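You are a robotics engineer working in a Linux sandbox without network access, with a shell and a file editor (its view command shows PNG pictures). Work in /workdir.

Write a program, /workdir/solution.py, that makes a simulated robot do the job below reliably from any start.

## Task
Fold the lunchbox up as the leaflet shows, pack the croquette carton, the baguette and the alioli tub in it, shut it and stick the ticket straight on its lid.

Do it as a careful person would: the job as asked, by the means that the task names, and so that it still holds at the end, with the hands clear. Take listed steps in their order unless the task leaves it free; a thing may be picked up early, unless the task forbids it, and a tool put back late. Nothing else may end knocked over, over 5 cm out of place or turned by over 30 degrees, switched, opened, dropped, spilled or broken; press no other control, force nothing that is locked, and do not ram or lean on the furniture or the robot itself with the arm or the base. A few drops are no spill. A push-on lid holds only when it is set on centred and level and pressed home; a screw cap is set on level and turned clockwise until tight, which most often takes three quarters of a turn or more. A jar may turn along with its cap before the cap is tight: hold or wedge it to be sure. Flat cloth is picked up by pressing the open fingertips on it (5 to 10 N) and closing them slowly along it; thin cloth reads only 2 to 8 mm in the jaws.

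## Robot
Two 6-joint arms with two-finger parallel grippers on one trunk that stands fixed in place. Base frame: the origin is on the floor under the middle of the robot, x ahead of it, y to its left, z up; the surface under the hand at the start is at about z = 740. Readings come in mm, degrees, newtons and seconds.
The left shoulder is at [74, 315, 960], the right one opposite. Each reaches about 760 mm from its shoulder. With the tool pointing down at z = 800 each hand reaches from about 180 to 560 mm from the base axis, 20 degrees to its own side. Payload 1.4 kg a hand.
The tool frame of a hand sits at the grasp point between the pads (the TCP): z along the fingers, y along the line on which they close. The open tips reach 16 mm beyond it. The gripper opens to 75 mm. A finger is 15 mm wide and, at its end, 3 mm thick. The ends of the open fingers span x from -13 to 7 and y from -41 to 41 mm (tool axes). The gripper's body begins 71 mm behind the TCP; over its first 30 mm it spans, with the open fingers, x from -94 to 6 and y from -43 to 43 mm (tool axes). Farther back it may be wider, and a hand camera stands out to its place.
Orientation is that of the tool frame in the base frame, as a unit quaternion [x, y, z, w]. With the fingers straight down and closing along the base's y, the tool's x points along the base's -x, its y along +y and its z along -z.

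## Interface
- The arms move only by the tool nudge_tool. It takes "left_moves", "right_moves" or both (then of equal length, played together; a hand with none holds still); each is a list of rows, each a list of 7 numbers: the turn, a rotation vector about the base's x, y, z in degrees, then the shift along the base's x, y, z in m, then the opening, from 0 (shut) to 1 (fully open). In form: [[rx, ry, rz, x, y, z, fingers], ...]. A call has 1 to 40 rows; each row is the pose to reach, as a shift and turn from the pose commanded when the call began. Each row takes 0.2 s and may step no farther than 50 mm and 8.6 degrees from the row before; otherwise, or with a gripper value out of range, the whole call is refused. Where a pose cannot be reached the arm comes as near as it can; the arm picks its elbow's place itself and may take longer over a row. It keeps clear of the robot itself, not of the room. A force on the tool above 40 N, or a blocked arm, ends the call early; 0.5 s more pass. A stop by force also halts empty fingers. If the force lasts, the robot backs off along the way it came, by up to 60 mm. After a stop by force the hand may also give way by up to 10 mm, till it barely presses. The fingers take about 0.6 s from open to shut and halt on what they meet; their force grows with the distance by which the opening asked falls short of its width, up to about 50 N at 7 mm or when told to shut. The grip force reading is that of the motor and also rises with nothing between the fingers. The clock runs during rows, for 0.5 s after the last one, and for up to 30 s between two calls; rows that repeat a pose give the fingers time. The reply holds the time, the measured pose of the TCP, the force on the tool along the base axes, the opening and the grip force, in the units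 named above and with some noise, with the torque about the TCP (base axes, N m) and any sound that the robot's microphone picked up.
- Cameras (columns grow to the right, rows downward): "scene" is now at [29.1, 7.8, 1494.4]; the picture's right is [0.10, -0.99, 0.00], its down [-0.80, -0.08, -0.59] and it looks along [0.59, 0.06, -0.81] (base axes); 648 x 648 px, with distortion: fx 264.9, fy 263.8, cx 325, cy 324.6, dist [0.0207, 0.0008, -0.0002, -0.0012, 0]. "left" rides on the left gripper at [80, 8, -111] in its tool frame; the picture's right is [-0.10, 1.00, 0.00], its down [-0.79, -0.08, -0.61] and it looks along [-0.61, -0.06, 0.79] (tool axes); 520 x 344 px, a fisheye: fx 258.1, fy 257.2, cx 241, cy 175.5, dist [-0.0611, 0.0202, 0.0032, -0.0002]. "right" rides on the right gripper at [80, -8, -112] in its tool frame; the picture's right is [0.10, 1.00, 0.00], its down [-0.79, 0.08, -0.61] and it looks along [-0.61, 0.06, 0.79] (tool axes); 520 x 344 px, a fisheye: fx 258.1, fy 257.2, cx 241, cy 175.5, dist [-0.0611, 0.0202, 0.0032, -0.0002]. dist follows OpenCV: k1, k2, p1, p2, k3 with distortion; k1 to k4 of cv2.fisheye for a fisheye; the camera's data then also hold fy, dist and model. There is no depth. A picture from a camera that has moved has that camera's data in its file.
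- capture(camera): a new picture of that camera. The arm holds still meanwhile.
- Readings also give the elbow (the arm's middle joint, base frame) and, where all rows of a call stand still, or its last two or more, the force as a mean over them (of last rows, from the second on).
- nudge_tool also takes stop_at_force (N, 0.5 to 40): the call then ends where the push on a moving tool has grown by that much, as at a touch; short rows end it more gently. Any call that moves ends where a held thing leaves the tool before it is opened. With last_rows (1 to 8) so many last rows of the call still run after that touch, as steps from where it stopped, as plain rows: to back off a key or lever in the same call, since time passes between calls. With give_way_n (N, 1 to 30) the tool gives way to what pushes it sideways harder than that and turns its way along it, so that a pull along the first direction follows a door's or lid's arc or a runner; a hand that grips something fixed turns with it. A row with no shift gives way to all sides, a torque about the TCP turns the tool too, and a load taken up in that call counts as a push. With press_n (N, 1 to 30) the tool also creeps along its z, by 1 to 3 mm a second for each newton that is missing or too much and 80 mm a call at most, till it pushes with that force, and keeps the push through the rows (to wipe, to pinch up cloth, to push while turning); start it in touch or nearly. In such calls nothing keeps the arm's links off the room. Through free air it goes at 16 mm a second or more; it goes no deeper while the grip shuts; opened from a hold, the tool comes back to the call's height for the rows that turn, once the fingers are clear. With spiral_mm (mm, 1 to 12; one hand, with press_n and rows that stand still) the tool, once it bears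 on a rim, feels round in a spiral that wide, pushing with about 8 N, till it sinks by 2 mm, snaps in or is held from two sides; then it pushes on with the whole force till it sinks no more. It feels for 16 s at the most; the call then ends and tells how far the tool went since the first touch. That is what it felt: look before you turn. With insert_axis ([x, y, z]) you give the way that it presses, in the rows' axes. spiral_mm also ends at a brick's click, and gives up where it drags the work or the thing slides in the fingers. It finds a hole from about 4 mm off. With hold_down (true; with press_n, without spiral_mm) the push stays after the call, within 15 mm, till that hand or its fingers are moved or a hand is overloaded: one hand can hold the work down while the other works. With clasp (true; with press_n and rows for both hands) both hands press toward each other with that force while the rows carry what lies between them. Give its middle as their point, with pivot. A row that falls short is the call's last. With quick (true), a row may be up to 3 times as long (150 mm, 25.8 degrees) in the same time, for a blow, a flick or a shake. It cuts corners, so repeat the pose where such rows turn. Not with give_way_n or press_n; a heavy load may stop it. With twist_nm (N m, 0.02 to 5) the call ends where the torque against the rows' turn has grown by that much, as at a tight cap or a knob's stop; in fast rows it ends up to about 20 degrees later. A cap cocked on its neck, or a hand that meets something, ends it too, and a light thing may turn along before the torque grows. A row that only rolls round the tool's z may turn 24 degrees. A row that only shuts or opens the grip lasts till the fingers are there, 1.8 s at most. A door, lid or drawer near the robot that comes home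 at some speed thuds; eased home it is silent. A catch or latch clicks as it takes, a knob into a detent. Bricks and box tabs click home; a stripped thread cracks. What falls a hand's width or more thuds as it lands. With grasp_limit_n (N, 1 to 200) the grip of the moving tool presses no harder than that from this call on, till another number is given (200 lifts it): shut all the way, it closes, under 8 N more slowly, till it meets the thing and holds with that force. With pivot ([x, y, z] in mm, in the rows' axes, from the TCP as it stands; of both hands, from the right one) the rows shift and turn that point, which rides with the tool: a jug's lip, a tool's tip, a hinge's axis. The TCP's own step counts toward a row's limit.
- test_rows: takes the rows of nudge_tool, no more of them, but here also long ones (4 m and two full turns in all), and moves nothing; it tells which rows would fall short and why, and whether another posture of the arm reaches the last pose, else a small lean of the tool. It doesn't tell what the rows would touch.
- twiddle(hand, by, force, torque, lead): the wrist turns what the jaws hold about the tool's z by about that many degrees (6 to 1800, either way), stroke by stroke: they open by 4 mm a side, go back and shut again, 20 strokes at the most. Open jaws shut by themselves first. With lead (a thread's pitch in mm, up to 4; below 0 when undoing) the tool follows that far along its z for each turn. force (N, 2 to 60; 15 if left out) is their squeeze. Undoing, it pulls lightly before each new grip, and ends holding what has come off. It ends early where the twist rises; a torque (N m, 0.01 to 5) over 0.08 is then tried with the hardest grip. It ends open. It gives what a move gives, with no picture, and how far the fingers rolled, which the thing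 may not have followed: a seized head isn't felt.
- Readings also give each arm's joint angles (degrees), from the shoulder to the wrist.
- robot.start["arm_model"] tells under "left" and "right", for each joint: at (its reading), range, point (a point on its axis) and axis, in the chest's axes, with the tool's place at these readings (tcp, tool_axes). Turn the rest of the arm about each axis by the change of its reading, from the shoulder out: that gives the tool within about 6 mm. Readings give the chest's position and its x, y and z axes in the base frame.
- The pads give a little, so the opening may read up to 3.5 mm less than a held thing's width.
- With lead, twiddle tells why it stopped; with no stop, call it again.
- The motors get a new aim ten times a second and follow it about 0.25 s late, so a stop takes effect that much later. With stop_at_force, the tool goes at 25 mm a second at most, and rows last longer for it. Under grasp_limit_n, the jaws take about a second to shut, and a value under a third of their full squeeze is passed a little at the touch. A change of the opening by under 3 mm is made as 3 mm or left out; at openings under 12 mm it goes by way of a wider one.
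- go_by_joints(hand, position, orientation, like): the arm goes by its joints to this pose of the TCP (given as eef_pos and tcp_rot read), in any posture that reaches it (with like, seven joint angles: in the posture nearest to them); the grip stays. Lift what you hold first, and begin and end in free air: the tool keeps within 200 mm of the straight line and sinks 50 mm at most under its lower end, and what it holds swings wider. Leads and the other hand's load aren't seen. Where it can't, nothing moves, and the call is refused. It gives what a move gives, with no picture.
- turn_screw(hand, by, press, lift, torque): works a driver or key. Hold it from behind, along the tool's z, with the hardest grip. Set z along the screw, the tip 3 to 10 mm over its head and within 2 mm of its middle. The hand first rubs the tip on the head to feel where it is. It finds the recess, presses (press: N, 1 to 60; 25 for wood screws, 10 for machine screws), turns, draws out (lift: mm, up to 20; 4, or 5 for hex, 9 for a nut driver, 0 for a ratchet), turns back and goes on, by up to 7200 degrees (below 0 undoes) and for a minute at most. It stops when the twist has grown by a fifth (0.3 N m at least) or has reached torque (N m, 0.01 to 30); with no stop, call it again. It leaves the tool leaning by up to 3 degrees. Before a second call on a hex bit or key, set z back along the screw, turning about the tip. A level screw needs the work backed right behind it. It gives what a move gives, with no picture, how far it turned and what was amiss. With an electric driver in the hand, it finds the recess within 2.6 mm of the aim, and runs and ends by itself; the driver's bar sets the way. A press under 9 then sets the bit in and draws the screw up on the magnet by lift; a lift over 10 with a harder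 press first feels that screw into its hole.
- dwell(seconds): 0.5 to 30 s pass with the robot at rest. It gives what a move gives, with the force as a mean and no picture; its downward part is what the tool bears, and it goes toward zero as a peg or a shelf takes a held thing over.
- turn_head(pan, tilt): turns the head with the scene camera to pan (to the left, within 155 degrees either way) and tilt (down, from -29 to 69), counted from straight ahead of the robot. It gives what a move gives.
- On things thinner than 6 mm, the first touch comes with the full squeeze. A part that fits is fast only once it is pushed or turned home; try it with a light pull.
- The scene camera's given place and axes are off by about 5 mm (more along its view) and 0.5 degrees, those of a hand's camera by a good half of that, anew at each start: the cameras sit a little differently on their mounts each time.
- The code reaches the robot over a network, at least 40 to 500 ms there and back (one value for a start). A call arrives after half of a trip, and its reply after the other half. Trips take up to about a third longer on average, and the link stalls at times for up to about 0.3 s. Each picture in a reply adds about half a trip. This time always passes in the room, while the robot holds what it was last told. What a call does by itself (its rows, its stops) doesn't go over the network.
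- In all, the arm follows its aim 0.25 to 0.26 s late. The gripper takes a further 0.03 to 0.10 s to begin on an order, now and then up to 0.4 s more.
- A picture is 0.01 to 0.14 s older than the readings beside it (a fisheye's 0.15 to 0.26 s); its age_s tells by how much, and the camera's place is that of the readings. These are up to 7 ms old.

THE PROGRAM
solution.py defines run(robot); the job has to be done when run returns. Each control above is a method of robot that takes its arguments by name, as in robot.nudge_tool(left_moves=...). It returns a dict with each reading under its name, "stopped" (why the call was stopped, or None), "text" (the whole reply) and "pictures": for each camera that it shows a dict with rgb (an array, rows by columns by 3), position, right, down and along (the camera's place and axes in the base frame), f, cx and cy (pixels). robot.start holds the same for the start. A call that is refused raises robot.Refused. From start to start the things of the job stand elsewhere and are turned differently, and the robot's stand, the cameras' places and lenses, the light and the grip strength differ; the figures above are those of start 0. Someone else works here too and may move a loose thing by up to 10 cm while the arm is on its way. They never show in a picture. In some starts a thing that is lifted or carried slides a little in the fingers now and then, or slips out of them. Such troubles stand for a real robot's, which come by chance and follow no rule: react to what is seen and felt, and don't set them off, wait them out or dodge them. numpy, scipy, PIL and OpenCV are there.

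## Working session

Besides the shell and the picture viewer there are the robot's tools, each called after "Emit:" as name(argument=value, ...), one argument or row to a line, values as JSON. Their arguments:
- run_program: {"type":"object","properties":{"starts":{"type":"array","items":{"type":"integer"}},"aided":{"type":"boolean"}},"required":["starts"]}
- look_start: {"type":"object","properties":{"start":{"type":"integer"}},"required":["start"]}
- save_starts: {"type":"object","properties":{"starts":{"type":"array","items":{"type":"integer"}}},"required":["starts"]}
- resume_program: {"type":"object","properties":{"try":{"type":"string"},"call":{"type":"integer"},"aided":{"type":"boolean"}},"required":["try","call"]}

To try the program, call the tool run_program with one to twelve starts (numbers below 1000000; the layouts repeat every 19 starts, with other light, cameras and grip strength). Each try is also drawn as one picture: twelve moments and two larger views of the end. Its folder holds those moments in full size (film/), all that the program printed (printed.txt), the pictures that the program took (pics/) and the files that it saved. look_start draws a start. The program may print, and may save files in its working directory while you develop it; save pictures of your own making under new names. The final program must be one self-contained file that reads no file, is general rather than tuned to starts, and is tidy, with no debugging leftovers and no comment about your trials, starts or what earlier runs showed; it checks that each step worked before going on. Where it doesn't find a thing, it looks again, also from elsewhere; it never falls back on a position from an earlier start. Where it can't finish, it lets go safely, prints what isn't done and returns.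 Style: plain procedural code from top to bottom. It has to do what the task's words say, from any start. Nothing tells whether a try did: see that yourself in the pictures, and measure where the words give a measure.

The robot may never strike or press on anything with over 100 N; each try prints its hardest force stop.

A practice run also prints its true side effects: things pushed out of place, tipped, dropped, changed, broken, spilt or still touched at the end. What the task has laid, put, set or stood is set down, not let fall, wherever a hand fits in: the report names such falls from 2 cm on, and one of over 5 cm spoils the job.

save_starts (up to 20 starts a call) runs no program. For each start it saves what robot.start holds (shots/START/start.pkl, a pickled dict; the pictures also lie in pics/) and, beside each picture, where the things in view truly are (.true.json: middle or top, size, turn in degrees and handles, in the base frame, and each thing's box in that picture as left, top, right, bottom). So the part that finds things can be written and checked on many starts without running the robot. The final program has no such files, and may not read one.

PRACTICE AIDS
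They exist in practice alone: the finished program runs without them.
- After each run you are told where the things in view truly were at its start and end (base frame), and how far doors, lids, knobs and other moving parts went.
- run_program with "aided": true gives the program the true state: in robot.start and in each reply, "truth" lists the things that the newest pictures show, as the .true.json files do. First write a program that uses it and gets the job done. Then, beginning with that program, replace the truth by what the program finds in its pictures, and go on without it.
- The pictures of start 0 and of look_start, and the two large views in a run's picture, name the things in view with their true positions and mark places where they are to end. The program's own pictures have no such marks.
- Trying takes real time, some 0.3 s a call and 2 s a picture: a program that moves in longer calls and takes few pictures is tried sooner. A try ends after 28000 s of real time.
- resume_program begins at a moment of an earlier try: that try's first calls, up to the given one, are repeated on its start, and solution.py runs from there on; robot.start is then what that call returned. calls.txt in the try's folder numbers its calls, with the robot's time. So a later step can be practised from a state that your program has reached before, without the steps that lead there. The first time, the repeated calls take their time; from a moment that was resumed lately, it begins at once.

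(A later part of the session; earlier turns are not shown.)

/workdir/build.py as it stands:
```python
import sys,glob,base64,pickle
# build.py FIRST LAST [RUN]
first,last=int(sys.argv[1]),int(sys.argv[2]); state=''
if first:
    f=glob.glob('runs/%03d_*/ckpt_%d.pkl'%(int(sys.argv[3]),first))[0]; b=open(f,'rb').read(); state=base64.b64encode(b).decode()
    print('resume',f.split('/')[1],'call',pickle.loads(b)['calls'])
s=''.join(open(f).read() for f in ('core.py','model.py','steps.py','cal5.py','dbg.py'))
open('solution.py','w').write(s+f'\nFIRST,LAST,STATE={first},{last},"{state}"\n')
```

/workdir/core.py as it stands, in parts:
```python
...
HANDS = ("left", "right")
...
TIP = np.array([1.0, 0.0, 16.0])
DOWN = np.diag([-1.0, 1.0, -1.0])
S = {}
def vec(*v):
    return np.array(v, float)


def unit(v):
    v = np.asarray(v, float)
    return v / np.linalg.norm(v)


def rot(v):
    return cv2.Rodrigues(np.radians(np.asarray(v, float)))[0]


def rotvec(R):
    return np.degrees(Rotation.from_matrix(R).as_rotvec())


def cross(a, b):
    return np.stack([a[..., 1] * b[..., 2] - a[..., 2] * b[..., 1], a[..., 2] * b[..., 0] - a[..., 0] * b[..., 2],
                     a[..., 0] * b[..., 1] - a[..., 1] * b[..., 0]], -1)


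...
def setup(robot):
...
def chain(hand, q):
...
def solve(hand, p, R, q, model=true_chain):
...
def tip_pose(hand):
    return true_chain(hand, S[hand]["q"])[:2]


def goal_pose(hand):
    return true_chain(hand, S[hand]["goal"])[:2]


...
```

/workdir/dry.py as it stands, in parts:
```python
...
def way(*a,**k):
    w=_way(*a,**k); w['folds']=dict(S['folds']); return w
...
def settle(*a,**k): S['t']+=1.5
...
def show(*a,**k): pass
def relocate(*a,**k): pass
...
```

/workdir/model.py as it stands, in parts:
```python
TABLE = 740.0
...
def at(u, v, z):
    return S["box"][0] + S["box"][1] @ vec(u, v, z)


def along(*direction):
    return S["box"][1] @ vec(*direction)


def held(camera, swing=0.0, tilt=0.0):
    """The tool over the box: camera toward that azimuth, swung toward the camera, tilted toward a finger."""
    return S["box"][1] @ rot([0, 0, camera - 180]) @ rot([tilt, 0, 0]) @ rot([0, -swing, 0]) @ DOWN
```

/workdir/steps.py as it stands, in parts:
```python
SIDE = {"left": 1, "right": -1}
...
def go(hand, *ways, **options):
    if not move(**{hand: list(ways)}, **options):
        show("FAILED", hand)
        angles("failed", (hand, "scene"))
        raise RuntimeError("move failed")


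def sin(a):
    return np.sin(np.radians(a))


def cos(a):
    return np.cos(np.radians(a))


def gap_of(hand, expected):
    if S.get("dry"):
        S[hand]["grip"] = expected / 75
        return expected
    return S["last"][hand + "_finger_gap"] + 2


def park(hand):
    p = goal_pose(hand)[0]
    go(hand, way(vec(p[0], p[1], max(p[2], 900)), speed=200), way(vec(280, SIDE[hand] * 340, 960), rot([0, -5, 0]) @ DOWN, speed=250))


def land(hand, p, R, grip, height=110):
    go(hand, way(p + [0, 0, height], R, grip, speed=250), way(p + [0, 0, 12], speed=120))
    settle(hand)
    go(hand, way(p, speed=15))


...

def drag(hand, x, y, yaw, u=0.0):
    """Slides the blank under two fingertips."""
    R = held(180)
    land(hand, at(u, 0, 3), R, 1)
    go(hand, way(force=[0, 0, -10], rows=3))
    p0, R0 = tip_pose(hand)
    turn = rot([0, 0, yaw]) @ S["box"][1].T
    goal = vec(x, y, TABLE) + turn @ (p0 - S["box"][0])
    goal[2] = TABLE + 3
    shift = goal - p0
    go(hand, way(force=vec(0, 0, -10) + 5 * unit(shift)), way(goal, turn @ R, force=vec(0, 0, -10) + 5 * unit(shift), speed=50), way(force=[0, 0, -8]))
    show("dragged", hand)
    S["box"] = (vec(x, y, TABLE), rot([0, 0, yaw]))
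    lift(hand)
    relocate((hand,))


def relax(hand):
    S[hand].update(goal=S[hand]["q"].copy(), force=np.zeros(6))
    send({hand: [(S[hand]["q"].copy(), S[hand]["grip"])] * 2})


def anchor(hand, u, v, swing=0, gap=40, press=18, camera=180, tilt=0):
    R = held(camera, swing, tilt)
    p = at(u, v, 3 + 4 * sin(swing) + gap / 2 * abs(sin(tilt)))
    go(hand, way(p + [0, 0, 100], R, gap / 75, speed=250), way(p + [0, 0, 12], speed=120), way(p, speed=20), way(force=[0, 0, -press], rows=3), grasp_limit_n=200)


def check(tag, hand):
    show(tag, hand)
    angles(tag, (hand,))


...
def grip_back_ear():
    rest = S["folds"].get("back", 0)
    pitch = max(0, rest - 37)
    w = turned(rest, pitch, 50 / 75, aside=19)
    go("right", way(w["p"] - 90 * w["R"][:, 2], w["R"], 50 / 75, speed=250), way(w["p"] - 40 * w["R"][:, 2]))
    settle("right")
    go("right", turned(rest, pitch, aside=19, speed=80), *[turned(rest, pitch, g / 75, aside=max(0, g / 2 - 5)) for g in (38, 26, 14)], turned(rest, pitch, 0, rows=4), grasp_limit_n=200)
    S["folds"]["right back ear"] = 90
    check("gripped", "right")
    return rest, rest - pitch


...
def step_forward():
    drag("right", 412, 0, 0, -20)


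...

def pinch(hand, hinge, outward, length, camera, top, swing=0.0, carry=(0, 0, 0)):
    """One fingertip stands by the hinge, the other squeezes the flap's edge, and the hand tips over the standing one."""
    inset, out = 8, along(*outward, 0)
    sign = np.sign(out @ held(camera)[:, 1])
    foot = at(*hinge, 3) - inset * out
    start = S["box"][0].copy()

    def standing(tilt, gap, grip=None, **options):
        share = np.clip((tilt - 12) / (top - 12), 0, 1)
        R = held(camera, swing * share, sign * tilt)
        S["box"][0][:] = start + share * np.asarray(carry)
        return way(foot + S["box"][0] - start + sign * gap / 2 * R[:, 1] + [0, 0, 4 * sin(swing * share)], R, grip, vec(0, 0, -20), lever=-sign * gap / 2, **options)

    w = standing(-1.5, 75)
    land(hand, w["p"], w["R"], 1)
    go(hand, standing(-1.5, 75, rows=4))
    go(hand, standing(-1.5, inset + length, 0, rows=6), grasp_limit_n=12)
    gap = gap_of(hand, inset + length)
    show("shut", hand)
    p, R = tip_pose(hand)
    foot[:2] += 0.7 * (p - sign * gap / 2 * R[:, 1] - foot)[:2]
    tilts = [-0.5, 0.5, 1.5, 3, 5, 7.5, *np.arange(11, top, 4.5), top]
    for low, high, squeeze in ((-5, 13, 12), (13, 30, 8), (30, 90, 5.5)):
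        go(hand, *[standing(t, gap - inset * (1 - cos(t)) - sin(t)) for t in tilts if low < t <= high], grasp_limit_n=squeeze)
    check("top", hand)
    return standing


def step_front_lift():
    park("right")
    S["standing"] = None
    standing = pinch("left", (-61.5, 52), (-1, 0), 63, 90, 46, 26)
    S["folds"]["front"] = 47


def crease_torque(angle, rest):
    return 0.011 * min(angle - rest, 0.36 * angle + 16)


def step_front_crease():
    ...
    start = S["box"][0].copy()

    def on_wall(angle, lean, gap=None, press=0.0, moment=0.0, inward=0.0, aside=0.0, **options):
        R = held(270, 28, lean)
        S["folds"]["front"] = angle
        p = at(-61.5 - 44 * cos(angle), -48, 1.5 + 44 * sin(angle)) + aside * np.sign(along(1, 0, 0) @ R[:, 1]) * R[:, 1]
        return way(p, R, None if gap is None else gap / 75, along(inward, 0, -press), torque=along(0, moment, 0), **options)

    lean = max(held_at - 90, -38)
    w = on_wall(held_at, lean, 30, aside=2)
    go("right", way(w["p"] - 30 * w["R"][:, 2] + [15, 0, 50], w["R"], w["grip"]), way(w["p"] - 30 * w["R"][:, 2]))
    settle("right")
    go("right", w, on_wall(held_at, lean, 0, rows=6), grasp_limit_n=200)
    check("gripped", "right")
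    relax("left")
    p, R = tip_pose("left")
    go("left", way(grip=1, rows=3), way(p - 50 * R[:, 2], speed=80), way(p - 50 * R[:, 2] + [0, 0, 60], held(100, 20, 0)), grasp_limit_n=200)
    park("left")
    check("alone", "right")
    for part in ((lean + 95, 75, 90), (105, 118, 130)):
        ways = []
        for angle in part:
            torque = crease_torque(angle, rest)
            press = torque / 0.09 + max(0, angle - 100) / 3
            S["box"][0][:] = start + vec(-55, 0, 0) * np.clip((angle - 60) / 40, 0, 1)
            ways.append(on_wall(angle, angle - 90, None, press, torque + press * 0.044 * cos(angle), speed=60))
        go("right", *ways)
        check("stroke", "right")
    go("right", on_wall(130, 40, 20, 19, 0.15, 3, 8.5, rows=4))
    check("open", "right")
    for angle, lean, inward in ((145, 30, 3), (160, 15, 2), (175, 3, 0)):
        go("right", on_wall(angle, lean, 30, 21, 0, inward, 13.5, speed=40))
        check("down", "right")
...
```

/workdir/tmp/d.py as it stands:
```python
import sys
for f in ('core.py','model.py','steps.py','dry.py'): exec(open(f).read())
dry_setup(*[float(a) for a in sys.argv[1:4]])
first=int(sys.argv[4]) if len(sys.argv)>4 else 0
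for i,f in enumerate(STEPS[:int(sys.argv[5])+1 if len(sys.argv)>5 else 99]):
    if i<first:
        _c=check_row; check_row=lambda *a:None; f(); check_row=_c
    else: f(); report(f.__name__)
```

```bash
cd /workdir && python3 - <<'E'
s=open('steps.py').read()
s=s.replace('''    go("left", way(grip=1, rows=3), way(p - 50 * R[:, 2], speed=80), way(p - 50 * R[:, 2] + [0, 0, 60], held(100, 20, 0)), grasp_limit_n=200)''','''    go("left", way(p + [0, 0, 3], grip=1, rows=3), way(p + [-8, 10, 45], held(90, 30, 35), speed=80), way(p + [0, 50, 110], held(120, 20, 10)), grasp_limit_n=200)''')
open('steps.py','w').write(s)
E
python3 tmp/d.py 337 2 -2 5 5; python3 build.py 4 5 32
```

```text
== step_front_crease t=151 r:[ -4 -19  74 -39  47 -61]..[ 55  59 157  70 100 -10] l:[ -9  -8  60 -24  47 -64]..[ 49  67 152  84  94  -9]
     left base 3 finger [-77.  52.  30.]
     right front 0 finger [-91. -48.  34.]
     both LIMIT -14 [-81.  56.  51. -92. -48.  34.]
resume 032_start5 call 73
```

```bash
cd /workdir && python3 - <<'E'
s=open('steps.py').read()
s=s.replace('''way(p + [-8, 10, 45], held(90, 30, 35), speed=80), way(p + [0, 50, 110], held(120, 20, 10))''','''way(p + [-3, 20, 30], held(90, 36, 43), speed=80), way(p + [0, 80, 90], held(100, 35, 20))''')
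s=s.replace('pinch("left", (-61.5, 52)','pinch("left", (-61.5, 62)').replace("-48, 1.5 + 44","-52, 1.5 + 44")
open('steps.py','w').write(s)
E
python3 tmp/d.py 337 2 -2 4 5; python3 build.py 4 5 32
```

```text
== step_front_lift t=117 r:[-9 -6 41 67 89 -9]..[ 39  54 110  85  91  39] l:[ -4  -6  62  35  47 -66]..[ 48  67 114  84  91 -10]
     left base 3 finger [-77.  62.  29.]
== step_front_crease t=152 r:[ -5 -19  74 -39  47 -61]..[ 55  58 157  70 100 -10] l:[ -9 -19  62 -53  47 -66]..[ 44  67 164  84  89  -9]
     left base 3 finger [-77.  62.  30.]
     right front 0 finger [-91. -52.  34.]
     both LIMIT 5 [-78.  70.  43. -92. -52.  34.]
resume 032_start5 call 73
```

Emit:
resume_program(
  try="032_start5",
  call=73,
  aided=true,
)

```text
start 5: the program crashed; ended at 126 s after 18 calls; force stops 0; side effects: menu box front is still touched; picture: runs/039_start5/film.png
truly, at the start (base frame, mm): lunchbox middle [352.0, 15.0, 741.0], turned -94.0 degrees; croquette carton middle [649.0, 225.0, 756.0], turned -86.0 degrees; lunchbox inside top [356.0, 14.0, 743.0], turned -94.0 degrees; baguette middle [661.0, 354.0, 755.0], turned 151.0 degrees; alioli tub middle [465.0, 390.0, 762.0], turned 42.0 degrees; ticket middle [598.0, -298.0, 815.0], turned -98.0 degrees; lunchbox left inner wall middle [365.0, 218.0, 741.0], turned to 0.0 degrees (shut 90.0, open 0.0); lunchbox right front ear middle [252.0, -107.0, 741.0], turned to -0.0 degrees (shut 90.0, open 0.0); lunchbox left wall top middle [363.0, 184.0, 741.0], turned to 0.0 degrees (shut 90.0, open 0.0); lunchbox left outer wall middle [361.0, 149.0, 741.0], turned to 0.0 degrees (shut 90.0, open 0.0); lunchbox front wall middle [260.0, 21.0, 741.0], turned to 0.0 degrees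 (shut 90.0, open 0.0); lunchbox right outer wall middle [343.0, -120.0, 741.0], turned to 0.0 degrees (shut 90.0, open 0.0); lunchbox right wall top middle [341.0, -155.0, 741.0], turned to 0.0 degrees (shut 90.0, open 0.0); lunchbox left back ear middle [452.0, 136.0, 741.0], turned to 0.0 degrees (shut 90.0, open 0.0); lunchbox left front ear middle [269.0, 148.0, 741.0], turned to -0.0 degrees (shut 90.0, open 0.0); lunchbox right inner wall middle [339.0, -189.0, 741.0], turned to 0.0 degrees (shut 90.0, open 0.0)
truly, at the end (base frame, mm): lunchbox middle [413.0, -1.0, 742.0], turned -92.0 degrees; croquette carton middle [649.0, 225.0, 756.0], turned -86.0 degrees; lunchbox inside top [417.0, -1.0, 743.0], turned -92.0 degrees; alioli tub middle [465.0, 390.0, 762.0], turned 42.0 degrees; ticket middle [598.0, -298.0, 815.0], turned -98.0 degrees; lunchbox left front ear middle [325.0, 129.0, 747.0], turned to 0.0 degrees (shut 90.0, open 0.0); lunchbox right front ear middle [318.0, -126.0, 747.0], turned to 0.0 degrees (shut 90.0, open 0.0); lunchbox left outer wall middle [417.0, 134.0, 742.0], turned to 0.1 degrees (shut 90.0, open 0.0); lunchbox front wall middle [321.0, 2.0, 747.0], turned to 9.6 degrees (shut 90.0, open 0.0); lunchbox left wall top middle [418.0, 169.0, 742.0], turned to -0.0 degrees (shut 90.0, open 0.0); lunchbox left inner wall middle [419.0, 203.0, 742.0], turned to -0.0 degrees (shut 90.0, open 0.0); lunchbox left back ear middle [498.0, 109.0, 774.0], turned to 62.1 degrees (shut 90.0, open 0.0); lunchbox right outer wall middle [409.0, -136.0, 742.0], turned to 0.0 degrees (shut 90.0, open 0.0); lunchbox right wall top middle [408.0, -171.0, 742.0], turned to -0.0 degrees (shut 90.0, open 0.0); lunchbox back wall middle [505.0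, -4.0, 752.0], turned to 18.8 degrees (shut 90.0, open 0.0); lunchbox right inner wall middle [407.0, -205.0, 742.0], turned to -0.0 degrees (shut 90.0, open 0.0)
truly, parts that move: lunchbox left inner wall turns from 90 (shut) to 0 (open) degrees: 0 at the start, 0 to 0 on the way, -0 at the end; lunchbox right front ear turns from 90 (shut) to 0 (open) degrees: -0 at the start, -0 to -0 on the way, 0 at the end; lunchbox left wall top turns from 90 (shut) to 0 (open) degrees: 0 at the start, 0 to 0 on the way, -0 at the end; lunchbox left outer wall turns from 90 (shut) to 0 (open) degrees: 0 at the start, 0 to 0.1 on the way, 0.1 at the end; lunchbox front wall turns from 90 (shut) to 0 (open) degrees: 0 at the start, 0 to 31.8 on the way, 9.6 at the end; lunchbox right outer wall turns from 90 (shut) to 0 (open) degrees: 0 at the start, 0 to 0 on the way, 0 at the end; lunchbox right wall top turns from 90 (shut) to 0 (open) degrees: 0 at the start, 0 to 0 on the way, -0 at the end; lunchbox left back ear turns from 90 (shut) to 0 (open) degrees: 0 at the start, 0 to 62.1 on the way, 62.1 at the end
===== 4 step_front_lift call 73
  ## at #74 [413.8  -1.2  -1.7]  back=19 LBE=62 RBE=66
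shut t=116 l tip [-93.4  67.    0.1] err [-4.4  5.  -2. ] rot 1.2 F [ 0.  0. 24.] M [  2. -86.   0.] gap 66.6
top t=121 l tip [-69.9  68.1  14.5] err [ 10.3   2.6 -13.8] rot 2.8 F [ 0. -0. 18.] M [ 2. -2.  2.] gap 30.9
  ## top #87 [414.6  -1.4  -2. ]  back=19 front=10 LBE=62 RBE=66
===== 5 step_front_crease call 87
  ## at #88 [414.6  -1.2  -1.9]  back=19 front=10 LBE=62 RBE=66
   >> 125.4 right hand out of reach, approached as far as the arm can: row 18 (row 18: the arm would meet the robot's body; short by 18.0 mm and 0.0 degrees)
FAILED t=125 r tip [-120.   -76.2   37.5] err [0. 0. 0.] rot 0.0 F [ 1. -1.  2.] M [-1.  5.  1.] gap 29.7
  ## failed #91 [413.2  -1.   -1.7]  back=19 front=10 LBE=62
Traceback (most recent call last):
  File "solution.py", line 609, in run
    STEPS[i]()
    ~~~~~~~~^^
  File "solution.py", line 511, in step_front_crease
    go("right", way(w["p"] - 30 * w["R"][:, 2] + [15, 0, 50], w["R"], w["grip"]), way(w["p"] - 30 * w["R"][:, 2]))
    ~~^^^^^^^^^^^^^^^^^^^^^^^^^^^^^^^^^^^^^^^^^^^^^^^^^^^^^^^^^^^^^^^^^^^^^^^^^^^^^^^^^^^^^^^^^^^^^^^^^^^^^^^^^^^^
  File "solution.py", line 295, in go
    raise RuntimeError("move failed")
RuntimeError: move failed
```

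```bash
cd /workdir && cat core.py model.py > solution.py && cat >> solution.py <<'E'

import pickle,re
def run(robot):
    setup(robot); S['box']=(vec(410,0,740),np.eye(3)); out=[]
    P0={h:chain(h,S[h]['q'])[:2] for h in HANDS}
    def row(h,p,R): return [*map(float,rotvec(R@P0[h][1].T)),*map(float,(p-P0[h][0])/1000),1.0]
    def probe(R,y,z):
        xs=np.linspace(430,175,35); 
        rows=[row('right',vec(400,y,860),R)]+[row('right',vec(x,y,z)-R@TIP,R) for x in xs]
        t=robot.test_rows(right_moves=rows)['text']
        m=re.search(r"\(row (\d+): ([^;]*); short by ([\d.]+) mm",t)
        if not m: return 'free'
        x=xs[int(m[1])-2]+float(m[3])
        out.append((R,y,z,x,m[2]))
        return '%d%s'%(x,'' if 'body' in m[2] else '*')
    for z in (760,800):
        for sw in (0,15,30):
            print('az270 z',z,'swing',sw,[probe(held(270,sw,lean),-50,z) for lean in (0,-20,-30,-40,-50)])
    for z in (760,800,840):
        print('az180 z',z,[probe(held(180,p),-50,z) for p in (0,15,30,45,55,70)])
    for y in (-150,-250,-350): print('az180 y',y,[probe(held(180,p),y,765) for p in (0,15,30,45)])
    pickle.dump(out,open('lim.pkl','wb'))
E
```

```text
(no output)
```

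Emit:
run_program(
  starts=[5],
  aided=true,
)

```text
start 5: the program ran to its end; ended at 5 s after 60 calls; force stops 0; side effects: none; picture: runs/040_start5/film.png
truly, at the start (base frame, mm): lunchbox middle [352.0, 15.0, 741.0], turned -94.0 degrees; croquette carton middle [649.0, 225.0, 756.0], turned -86.0 degrees; lunchbox inside top [356.0, 14.0, 743.0], turned -94.0 degrees; baguette middle [661.0, 354.0, 755.0], turned 151.0 degrees; alioli tub middle [465.0, 390.0, 762.0], turned 42.0 degrees; ticket middle [598.0, -298.0, 815.0], turned -98.0 degrees; lunchbox left inner wall middle [365.0, 218.0, 741.0], turned to 0.0 degrees (shut 90.0, open 0.0); lunchbox right front ear middle [252.0, -107.0, 741.0], turned to -0.0 degrees (shut 90.0, open 0.0); lunchbox left wall top middle [363.0, 184.0, 741.0], turned to 0.0 degrees (shut 90.0, open 0.0); lunchbox left outer wall middle [361.0, 149.0, 741.0], turned to 0.0 degrees (shut 90.0, open 0.0); lunchbox front wall middle [260.0, 21.0, 741.0], turned to 0.0 degrees (shut 90.0, open 0.0); lunchbox right outer wall middle [343.0, -120.0, 741.0], turned to 0.0 degrees (shut 90.0, open 0.0); lunchbox right wall top middle [341.0, -155.0, 741.0], turned to 0.0 degrees (shut 90.0, open 0.0); lunchbox left back ear middle [452.0, 136.0, 741.0], turned to 0.0 degrees (shut 90.0, open 0.0); lunchbox left front ear middle [269.0, 148.0, 741.0], turned to -0.0 degrees (shut 90.0, open 0.0); lunchbox right inner wall middle [339.0, -189.0, 741.0], turned to 0.0 degrees (shut 90.0, open 0.0)
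truly, at the end (base frame, mm): lunchbox middle [352.0, 15.0, 741.0], turned -94.0 degrees; croquette carton middle [649.0, 225.0, 756.0], turned -86.0 degrees; lunchbox inside top [356.0, 14.0, 743.0], turned -94.0 degrees; baguette middle [661.0, 354.0, 755.0], turned 151.0 degrees; alioli tub middle [465.0, 390.0, 762.0], turned 42.0 degrees; ticket middle [598.0, -298.0, 815.0], turned -98.0 degrees; lunchbox left inner wall middle [365.0, 218.0, 741.0], turned to 0.0 degrees (shut 90.0, open 0.0); lunchbox right front ear middle [252.0, -107.0, 741.0], turned to -0.0 degrees (shut 90.0, open 0.0); lunchbox left wall top middle [363.0, 184.0, 741.0], turned to 0.0 degrees (shut 90.0, open 0.0); lunchbox left outer wall middle [361.0, 149.0, 741.0], turned to 0.0 degrees (shut 90.0, open 0.0); lunchbox front wall middle [260.0, 21.0, 741.0], turned to 0.0 degrees (shut 90.0, open 0.0); lunchbox right outer wall middle [343.0, -120.0, 741.0], turned to 0.0 degrees (shut 90.0, open 0.0); lunchbox right wall top middle [341.0, -155.0, 741.0], turned to 0.0 degrees (shut 90.0, open 0.0); lunchbox left back ear middle [452.0, 136.0, 741.0], turned to 0.0 degrees (shut 90.0, open 0.0); lunchbox left front ear middle [269.0, 148.0, 741.0], turned to -0.0 degrees (shut 90.0, open 0.0); lunchbox right inner wall middle [339.0, -189.0, 741.0], turned to 0.0 degrees (shut 90.0, open 0.0)
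truly, parts that move: lunchbox left inner wall turns from 90 (shut) to 0 (open) degrees: 0 at the start, 0 to 0 on the way, 0 at the end; lunchbox right front ear turns from 90 (shut) to 0 (open) degrees: -0 at the start, -0 to -0 on the way, -0 at the end; lunchbox left wall top turns from 90 (shut) to 0 (open) degrees: 0 at the start, 0 to 0 on the way, 0 at the end; lunchbox left outer wall turns from 90 (shut) to 0 (open) degrees: 0 at the start, 0 to 0 on the way, 0 at the end; lunchbox front wall turns from 90 (shut) to 0 (open) degrees: 0 at the start, 0 to 0 on the way, 0 at the end; lunchbox right outer wall turns from 90 (shut) to 0 (open) degrees: 0 at the start, 0 to 0 on the way, 0 at the end; lunchbox right wall top turns from 90 (shut) to 0 (open) degrees: 0 at the start, 0 to 0 on the way, 0 at the end; lunchbox left back ear turns from 90 (shut) to 0 (open) degrees: 0 at the start, 0 to 0 on the way, 0 at the end
az270 z 760 swing 0 ['228', '251', '260', '281', '323']
az270 z 760 swing 15 ['228', '258', '270', '281', '324']
az270 z 760 swing 30 ['228', '262', '277', '289', '324']
az270 z 800 swing 0 ['221', '251', '260', '266', '276']
az270 z 800 swing 15 ['222', '251', '270', '280', '285']
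az270 z 800 swing 30 ['227', '251', '269', '289', '296']
az180 z 760 ['free', '284', '321', '332', '316', '353']
az180 z 800 ['free', '185', '202', '333', '337', '319']
az180 z 840 ['free', 'free', '180', '189', '337', '336']
az180 y -150 ['free', '193', '321', '333']
az180 y -250 ['190', '237', '321', '333']
az180 y -350 ['185', '235', '320', '334']
```

```bash
cd /workdir
python3 - <<'E'
s=open('steps.py').read()
i=s.index("def pinch"); j=s.index("def crease_torque")
s=s[:i]+'''def pinch(hand, hinge, outward, length, camera, cycles):
    """One fingertip stands by the hinge, the other squeezes the flap's edge, and the hand tips over the standing one."""
    inset, out = 6, along(*outward, 0)
    sign = np.sign(out @ held(camera)[:, 1])
    foot = at(*hinge, 3) - inset * out

    def standing(tilt, swing, gap, grip=None, **options):
        R = held(camera, swing, sign * tilt)
        return way(foot + sign * gap / 2 * R[:, 1] + [0, 0, 4 * sin(swing)], R, grip, vec(0, 0, -20), lever=-sign * gap / 2, **options)

    w = standing(-1.5, 0, 75)
    land(hand, w["p"], w["R"], 1)
    go(hand, standing(-1.5, 0, 75, rows=4))
    for count, (top, swing) in enumerate(cycles):
        go(hand, standing(-1.5, 0, inset + length, 0, rows=6), grasp_limit_n=12)
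        gap = gap_of(hand, inset + length)
        show("shut", hand)
        tilts = [-0.5, 0.5, 1.5, 3, 5, 7.5, *np.arange(11, top, 4.5), top]
        go(hand, *[standing(t, swing * max(0, t - 10) / (top - 10), gap - (inset + count * 8) * sin(t) / 2) for t in tilts])
        check("top", hand)
        if count < len(cycles) - 1:
            go(hand, standing(top / 2, 0, gap), standing(4, 0, 75, 1, rows=3), standing(-1.5, 0, 75, 1, rows=2), grasp_limit_n=200)
            check("open", hand)


def step_front_lift():
    park("right")
    pinch("left", (-61.5, 62), (-1, 0), 63, 90, ((26, 0), (36, 16)))
    S["folds"]["front"] = 42


'''+s[j:]
s=s.replace('drag("right", 412, 0, 0, -20)','drag("right", 434, 0, 0, -20)')
s=s.replace("R = held(270, 28, lean)","R = held(270, 21 + lean / 6, lean)").replace("vec(-55, 0, 0)","(vec(360, 0, TABLE) - start)").replace("lean = max(held_at - 90, -38)","lean = max(held_at - 90, -40)")
s=s.replace("held(90, 36, 43), speed=80), way(p + [0, 80, 90], held(100, 35, 20))","held(90, 26, 33), speed=80), way(p + [0, 80, 90], held(100, 25, 15))")
s=s.replace('way(w["p"] - 30 * w["R"][:, 2] + [15, 0, 50], w["R"], w["grip"]), way(w["p"] - 30 * w["R"][:, 2])','way(w["p"] - 28 * w["R"][:, 2] + [10, 0, 60], w["R"], w["grip"]), way(w["p"] - 28 * w["R"][:, 2])')
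open('steps.py','w').write(s)
E
python3 tmp/d.py 337 2 -2 3 5; python3 build.py 3 5 32
```

```text
== step_forward t=97 r:[33 36 35 55 90 32]..[38 64 75 84 94 38]
MISS right 69 [414.  -0. 900.] [37. 63. 21. 86. 90. 37.]
== step_front_lift t=122 r:[-9 -6 21 64 89 -9]..[ 37  63 110  86  90  37] l:[ -4  -5  60  37  59 -62]..[ 46  65 113  80  91 -10]
     left base 6 finger [-82.  62.  23.]
== step_front_crease t=157 r:[ -4 -13  73 -23  47 -61]..[ 59  59 144  71 114  -9] l:[ -9 -10  60 -23  59 -62]..[ 43  65 149  80  91  -9]
     left base 5 finger [-82.  62.  24.]
     right front 0 finger [-57. -52.  45.]
     both HANDS 2 rail rail [-83.  73.  42. -94. -52.  31.]
     both LIMIT -29 [-83.  69.  36. -94. -52.  31.]
resume 032_start5 call 62
```

```bash
cd /workdir && python3 - <<'E'
s=open('steps.py').read()
s=s.replace('pinch("left", (-61.5, 62)','pinch("left", (-61.5, 88)')
i=s.index("def park"); j=s.index("def drag")
s=s[:i]+'''def eased(hand, p, R):
    """The tool's attitude leant toward the shoulder as far as it takes to reach p."""
    axis = unit(np.cross(vec(0, 0, 1), S[hand]["points"][0] - p))
    for lean in range(0, 61, 4):
        q, miss = solve(hand, p, rot(lean * axis) @ R, S[hand]["goal"])
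        if miss < 1 and q[3] < 78:
            break
    return rot(lean * axis) @ R


def hover(hand, p, R=None, grip=None, speed=250):
    return way(p, eased(hand, p, goal_pose(hand)[1] if R is None else R), grip, speed=speed)


def park(hand):
    p = goal_pose(hand)[0]
    go(hand, hover(hand, vec(p[0], p[1], max(p[2], 890))), way(vec(280, SIDE[hand] * 340, 960), rot([0, -5, 0]) @ DOWN, speed=250))


def land(hand, p, R, grip, height=110):
    go(hand, hover(hand, p + [0, 0, height], R, grip), way(p + [0, 0, 12], R, speed=120))
    settle(hand)
    go(hand, way(p, speed=15))


def lift(hand, height=130, R=None):
    p = goal_pose(hand)[0]
    go(hand, way(p + [0, 0, 15], speed=50), hover(hand, vec(p[0], p[1], TABLE + height), R))


'''+s[j:]
s=s.replace("way(p + [0, 0, 100], R, gap / 75, speed=250), way(p + [0, 0, 12], speed=120)","hover(hand, p + [0, 0, 100], R, gap / 75), way(p + [0, 0, 12], R, speed=120)")
s=s.replace('drag("right", 434, 0, 0, -20)','drag("right", 434, 0, 0, -30)')
open('steps.py','w').write(s)
E
python3 tmp/d.py 337 2 -2 3 5; python3 build.py 3 5 32
```

```text
== step_forward t=96 r:[33 36 55 53 90 33]..[39 62 77 72 94 39]
== step_front_lift t=121 r:[-9 -6 50 65 89 -9]..[ 38  50 110  76  90  38] l:[ -4  -5  65  34  60 -65]..[ 43  62 113  78  91 -10]
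     left base 6 finger [-82.  88.  23.]
== step_front_crease t=155 r:[ -4 -13  73 -23  47 -61]..[ 59  59 144  71 114  -9] l:[ -9 -11  65 -24  60 -65]..[ 39  62 153  79  89  -9]
     left base 5 finger [-82.  88.  24.]
     right front 0 finger [-57. -52.  45.]
     both LIMIT -19 [-83.  95.  36. -94. -52.  31.]
resume 032_start5 call 62
```

```bash
cd /workdir && sed -i 's/((26, 0), (36, 16))/((26, 0), (36, 22))/; s/held(270, 21 + lean \/ 6, lean)/held(270, 25 + lean \/ 12, lean)/; s/held(90, 26, 33), speed=80/held(90, 30, 33), speed=80/' steps.py && python3 tmp/d.py 337 2 -2 4 5; python3 build.py 3 5 32
```

```text
== step_front_lift t=121 r:[-9 -6 50 65 89 -9]..[ 38  50 110  76  90  38] l:[ -4  -5  69  34  55 -66]..[ 43  59 113  74  91 -10]
     left base 6 finger [-82.  88.  24.]
     left left outer 8 finger [-82.  88.  24.]
== step_front_crease t=155 r:[ -4 -16  73 -34  47 -61]..[ 56  59 151  71 107 -10] l:[ -9 -11  71 -28  55 -66]..[ 36  59 155  74  89  -9]
     left base 5 finger [-82.  88.  25.]
     left left outer 7 finger [-82.  88.  25.]
     right front 0 finger [-57. -52.  45.]
     both LIMIT 5 [-83.  95.  36. -94. -52.  31.]
resume 032_start5 call 62
```

Emit:
resume_program(
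  try="032_start5",
  call=62,
  aided=true,
)

```text
start 5: the program crashed; ended at 150 s after 43 calls; force stops 0; side effects: none; picture: runs/041_start5/film.png
truly, at the start (base frame, mm): lunchbox middle [352.0, 15.0, 741.0], turned -94.0 degrees; croquette carton middle [649.0, 225.0, 756.0], turned -86.0 degrees; lunchbox inside top [356.0, 14.0, 743.0], turned -94.0 degrees; baguette middle [661.0, 354.0, 755.0], turned 151.0 degrees; alioli tub middle [465.0, 390.0, 762.0], turned 42.0 degrees; ticket middle [598.0, -298.0, 815.0], turned -98.0 degrees; lunchbox left inner wall middle [365.0, 218.0, 741.0], turned to 0.0 degrees (shut 90.0, open 0.0); lunchbox right front ear middle [252.0, -107.0, 741.0], turned to -0.0 degrees (shut 90.0, open 0.0); lunchbox left wall top middle [363.0, 184.0, 741.0], turned to 0.0 degrees (shut 90.0, open 0.0); lunchbox left outer wall middle [361.0, 149.0, 741.0], turned to 0.0 degrees (shut 90.0, open 0.0); lunchbox front wall middle [260.0, 21.0, 741.0], turned to 0.0 degrees (shut 90.0, open 0.0); lunchbox right outer wall middle [343.0, -120.0, 741.0], turned to 0.0 degrees (shut 90.0, open 0.0); lunchbox right wall top middle [341.0, -155.0, 741.0], turned to 0.0 degrees (shut 90.0, open 0.0); lunchbox left back ear middle [452.0, 136.0, 741.0], turned to 0.0 degrees (shut 90.0, open 0.0); lunchbox left front ear middle [269.0, 148.0, 741.0], turned to -0.0 degrees (shut 90.0, open 0.0); lunchbox right inner wall middle [339.0, -189.0, 741.0], turned to 0.0 degrees (shut 90.0, open 0.0)
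truly, at the end (base frame, mm): lunchbox middle [444.0, 4.0, 742.0], turned -89.0 degrees; croquette carton middle [649.0, 225.0, 756.0], turned -86.0 degrees; lunchbox inside top [448.0, 4.0, 743.0], turned -89.0 degrees; baguette middle [661.0, 354.0, 755.0], turned 151.0 degrees; alioli tub middle [465.0, 390.0, 762.0], turned 42.0 degrees; ticket middle [598.0, -298.0, 815.0], turned -98.0 degrees; lunchbox right front ear middle [356.0, -124.0, 752.0], turned to 0.0 degrees (shut 90.0, open 0.0); lunchbox front wall middle [353.0, 3.0, 753.0], turned to 21.0 degrees (shut 90.0, open 0.0); lunchbox right outer wall middle [445.0, -131.0, 742.0], turned to 0.0 degrees (shut 90.0, open 0.0); lunchbox right wall top middle [446.0, -166.0, 742.0], turned to -0.0 degrees (shut 90.0, open 0.0); lunchbox right inner wall middle [446.0, -200.0, 742.0], turned to -0.0 degrees (shut 90.0, open 0.0); lunchbox left front ear middle [352.0, 130.0, 752.0], turned to 0.2 degrees (shut 90.0, open 0.0); lunchbox right back ear middle [527.0, -106.0, 775.0], turned to 65.2 degrees (shut 90.0, open 0.0); lunchbox back wall middle [535.0, 5.0, 751.0], turned to 18.1 degrees (shut 90.0, open 0.0); lunchbox left outer wall middle [442.0, 139.0, 742.0], turned to 0.1 degrees (shut 90.0, open 0.0); lunchbox left wall top middle [441.0, 174.0, 742.0], turned to 0.0 degrees (shut 90.0, open 0.0)
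truly, parts that move: lunchbox left inner wall turns from 90 (shut) to 0 (open) degrees: 0 at the start, 0 to 0 on the way, 0 at the end; lunchbox right front ear turns from 90 (shut) to 0 (open) degrees: -0 at the start, -0 to -0 on the way, 0 at the end; lunchbox left wall top turns from 90 (shut) to 0 (open) degrees: 0 at the start, 0 to 0 on the way, 0 at the end; lunchbox left outer wall turns from 90 (shut) to 0 (open) degrees: 0 at the start, 0 to 0.5 on the way, 0.1 at the end; lunchbox front wall turns from 90 (shut) to 0 (open) degrees: 0 at the start, 0 to 43.5 on the way, 21 at the end; lunchbox right outer wall turns from 90 (shut) to 0 (open) degrees: 0 at the start, 0 to 0.9 on the way, 0 at the end; lunchbox right wall top turns from 90 (shut) to 0 (open) degrees: 0 at the start, 0 to 0 on the way, -0 at the end; lunchbox left back ear turns from 90 (shut) to 0 (open) degrees: 0 at the start, 0 to 124.7 on the way, 62 at the end
===== 3 step_forward call 62
  ## at #63 [420.6   2.3  -2.4]  back=20 LBE=62 RBE=66
dragged t=98 r tip [-18.5  -3.8   2. ] err [-0.   0.6 -1. ] rot 1.2 F [ 1.  2. 14.] M [-50.   8.  -7.] gap 75.0
  ## at #73 [430.4   1.   -1.9]  back=19 LBE=62 RBE=66
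===== 4 step_front_lift call 73
  ## at #74 [430.4   1.   -1.9]  back=19 LBE=62 RBE=66
shut t=116 l tip [-94.7  93.1   0.8] err [-4.7  5.1 -1.3] rot 1.3 F [-2.  0. 24.] M [ -7. -86.   3.] gap 64.2
top t=120 l tip [-81.6  91.2  11. ] err [ 3.1  3.2 -6.2] rot 0.8 F [-1.  1. 19.] M [  7. -30.   5.] gap 42.3
  ## top #85 [429.8   0.2  -1.7]  back=19 front=7 LBE=62
open t=122 l tip [-117.9   91.7    4.4] err [-24.9   3.7   2.3] rot 5.3 F [-0. -2. 22.] M [ -3. -72.  -6.] gap 74.4
  ## open #87 [413.8   0.6  -2.2]  back=18 front=6 LBE=62 RBE=66
shut t=124 l tip [-111.8   92.1    2.4] err [-21.9   4.1   0.3] rot 4.2 F [-3. -0. 27.] M [-12. -83.   5.] gap 60.0
top t=127 l tip [-98.7  93.3  22.8] err [-19.8   5.3   1.3] rot 5.7 F [-5.  0. 21.] M [ 10. -47.  -6.] gap 58.8
  ## top #90 [415.2   1.4  -1.2]  back=18 front=43 LBE=62
===== 5 step_front_crease call 90
  ## at #91 [415.2   1.4  -1.2]  back=18 front=43 LBE=62
gripped t=137 r tip [-98.1 -63.1  30.2] err [ -4.4 -11.1  -1.3] rot 3.9 F [-5. -4.  9.] M [-27. -22.  28.] gap 2.7
  ## gripped #98 [425.4   7.4   3.6]  back=18 front=28 LBE=62 RBE=65
alone t=147 r tip [-92.3 -54.8  34.7] err [ 1.4 -2.8  3.2] rot 2.2 F [-1. -1.  4.] M [-18. -22.   3.] gap 2.1
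  ## alone #102 [434.6   7.6  -0.3] tilt 1 back=18 front=33 RBE=65 RO=1
   >> 150.1 stopped in row 9 (right hand): the held thing left the tool; the commanded pose is now the measured one
FAILED t=150 r tip [-84.2 -71.9  25.7] err [0. 0. 0.] rot 0.0 F [ 0.  0. -0.] M [-1.  3.  2.] gap 0.0
  ## failed #105 [443.6   4.2   0.9]  back=18 front=21 RBE=65
Traceback (most recent call last):
  File "solution.py", line 619, in run
    STEPS[i]()
    ~~~~~~~~^^
  File "solution.py", line 537, in step_front_crease
    go("right", *ways)
    ~~^^^^^^^^^^^^^^^^
  File "solution.py", line 295, in go
    raise RuntimeError("move failed")
RuntimeError: move failed
```

```bash
cd /workdir && ls runs/041_start5/pics | grep png | tr '\n' ' '; cat tmp/sheet.py | head -20; python3 tmp/sheet.py 41 rl 0 200 3
```

```text
080_right.png 081_scene.png 093_right.png 094_scene.png 107_left.png 110_left.png 113_left.png 114_scene.png 122_right.png 127_right.png 129_right.png 130_scene.png import sys,glob,cv2,numpy as np,os
# usage: sheet.py run [cams] [first] [last] [cols]
run=sorted(glob.glob('runs/%03d_*'%int(sys.argv[1])))[0]
cams=sys.argv[2] if len(sys.argv)>2 else 'srl'
fs=[f for f in sorted(glob.glob(run+'/pics/*.png'),key=lambda f:int(os.path.basename(f).split('_')[0])) if os.path.basename(f).split('_')[1][0] in cams and not os.path.basename(f).startswith('000')]
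a=int(sys.argv[3]) if len(sys.argv)>3 else 0; b=int(sys.argv[4]) if len(sys.argv)>4 else 999
cols=int(sys.argv[5]) if len(sys.argv)>5 else 4
print(len(fs),'pics'); fs=fs[a:b]
import json
ims=[]
for f in fs:
    im=cv2.imread(f)
    if 'scene' in f:
        c=json.load(open(f[:-3]+'json')); X=(np.array([380,0,780])-c['position'])@np.c_[c['right'],c['down'],c['along']]
        x,y=int(c['cx']+c['f']*X[0]/X[2]),int(c['cy']+c['f']*X[1]/X[2])
        im=im[y-80:y+70,x-100:x+100]; im=cv2.resize(im,(400,300),interpolation=cv2.INTER_CUBIC)
    else: im=cv2.resize(im[::-1,::-1][:,30:490],(400,300),interpolation=cv2.INTER_AREA)
    cv2.putText(im,os.path.basename(f)[:-4],(4,16),0,0.55,(0,0,255),2); ims.append(im)
while len(ims)%cols: ims.append(ims[0]*0)
cv2.imwrite('tmp/a.png',np.vstack([np.hstack(ims[i:i+cols]) for i in range(0,len(ims),cols)]))
8 pics
```

View /workdir/tmp/a.png

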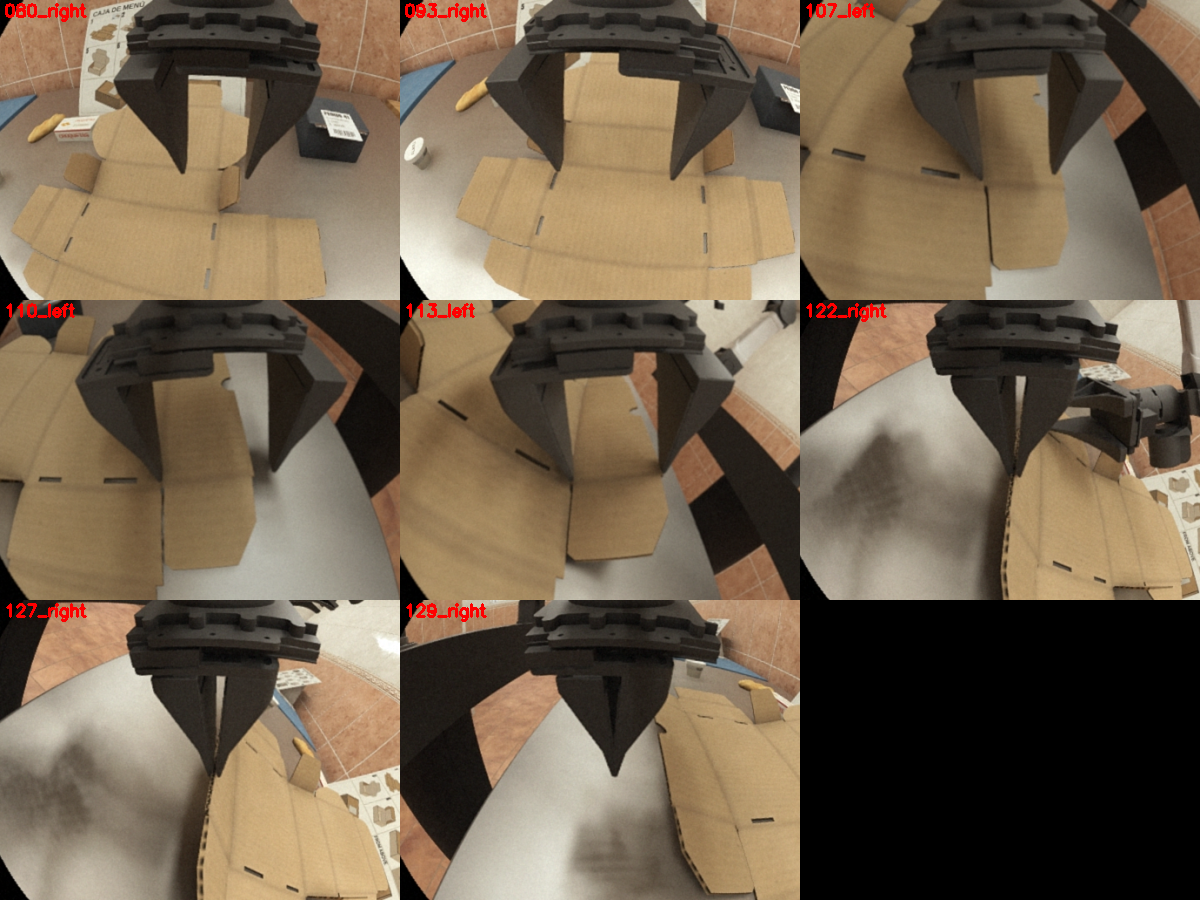

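```bash
cd /workdir
python3 - <<'E'
s=open('steps.py').read()
i=s.index("def pinch"); j=s.index("def crease_torque")
s=s[:i]+'''def pinch(hand, hinge, outward, length, camera, top, swing, first):
    """One fingertip stands by the hinge, the other squeezes the flap's edge, and the hand tips over the standing one."""
    rest = S["folds"].get("front", 0)
    inset, out = 7 + length * (1 - cos(rest)), along(*outward, 0)
    sign = np.sign(out @ held(camera)[:, 1])
    foot = at(*hinge, 3) - inset * out

    def standing(tilt, gap, grip=None, press=20, **options):
        turn = swing * max(0, tilt - 10) / (top - 10)
        R = held(camera, turn, sign * tilt)
        return way(foot + sign * gap / 2 * R[:, 1] + [0, 0, 4 * sin(turn)], R, grip, vec(0, 0, -press), lever=-sign * gap / 2, **options)

    start = -1.5 if rest < 5 else 0.5
    w = standing(start, 75)
    land(hand, w["p"], w["R"], 1, 110 if first else 45)
    go(hand, standing(start, 75, rows=4))
    go(hand, standing(start, 70, 0, rows=6), grasp_limit_n=12 if rest < 5 else 8)
    gap = gap_of(hand, 70)
    show("shut", hand)
    p, R = tip_pose(hand)
    foot[:2] += 0.7 * (p - sign * gap / 2 * R[:, 1] - foot)[:2]
    tilts = [t for t in (-0.5, 0.5, 1.5, 3, 5, 7.5, *np.arange(11, top, 4.5), top) if t > start + (rest >= 5) * 4]
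    for low, high, squeeze in ((-5, 13, 12 if rest < 5 else 8), (13, 25, 8), (25, 90, 6)):
        ways = [standing(t, gap - inset * (1 - cos(t)) - inset * np.tan(np.radians(rest + 8)) * sin(t)) for t in tilts if low < t <= high]
        if ways:
            go(hand, *ways, grasp_limit_n=squeeze)
    check("top", hand)


def let_go(hand, R):
    relax(hand)
    p = tip_pose(hand)[0]
    go(hand, way(p + [0, 0, 3], grip=1, rows=3), way(p + [-3, 0, 30], R, speed=80), grasp_limit_n=200)


def step_front_lift():
    park("right")
    for count, (top, swing) in enumerate(((24, 0), (38, 10), (38, 18))):
        pinch("left", (-61.5, 84), (-1, 0), 63, 90, top, swing, count == 0)
        if count < 2:
            let_go("left", held(90, 5, 15))
            relocate(("left",))
    S["folds"]["front"] = 50


'''+s[j:]
i=s.index("    lean = max(held_at - 90"); j=s.index('    check("gripped", "right")\n    relax("left")')
s=s[:i]+'''    lean = -26
    w = on_wall(lean + 86, lean, 75)
    go("right", way(w["p"] + [0, 0, 90], w["R"], 1), way(w["p"] + [0, 0, 35]))
    settle("right")
    go("right", way(w["p"], speed=80))
    check("down", "right")
    go("right", way(grip=0, rows=6), grasp_limit_n=200)
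'''+s[j:]
s=s.replace('drag("right", 434, 0, 0, -30)','drag("right", 388, 0, 0, -30)').replace("- 44 * cos(angle), -52, 1.5 + 44 * sin(angle)","- 42 * cos(angle), -56, 1.5 + 42 * sin(angle)")
s=s.replace("held(270, 25 + lean / 12, lean)","held(270, 22 + lean / 6, lean)")
open('steps.py','w').write(s)
E
python3 tmp/d.py 337 2 -2 4 5; python3 build.py 3 5 32
```

```text
== step_front_lift t=150 r:[-9 -6 61 66 89 -9]..[ 41  44 110  75  91  41] l:[ -4  -6  75  20  56 -62]..[ 52  58 127  76  99 -10]
     left base 6 finger [-81.  84.  26.]
== step_front_crease t=184 r:[ -4 -13  75  -7  47 -62]..[ 55  58 140  70 100 -10] l:[ -9 -17  82 -29  56 -62]..[ 45  54 162  71  89  -9]
     left base 5 finger [-81.  84.  26.]
     left front 5 finger [-81.  84.  25.]
     right front 0 finger [-83. -56.  38.]
     both LIMIT -19 [-82.  87.  32. -83. -56.  38.]
     left PLATE 0 rail [-84. 104.  55.]
resume 032_start5 call 62
```

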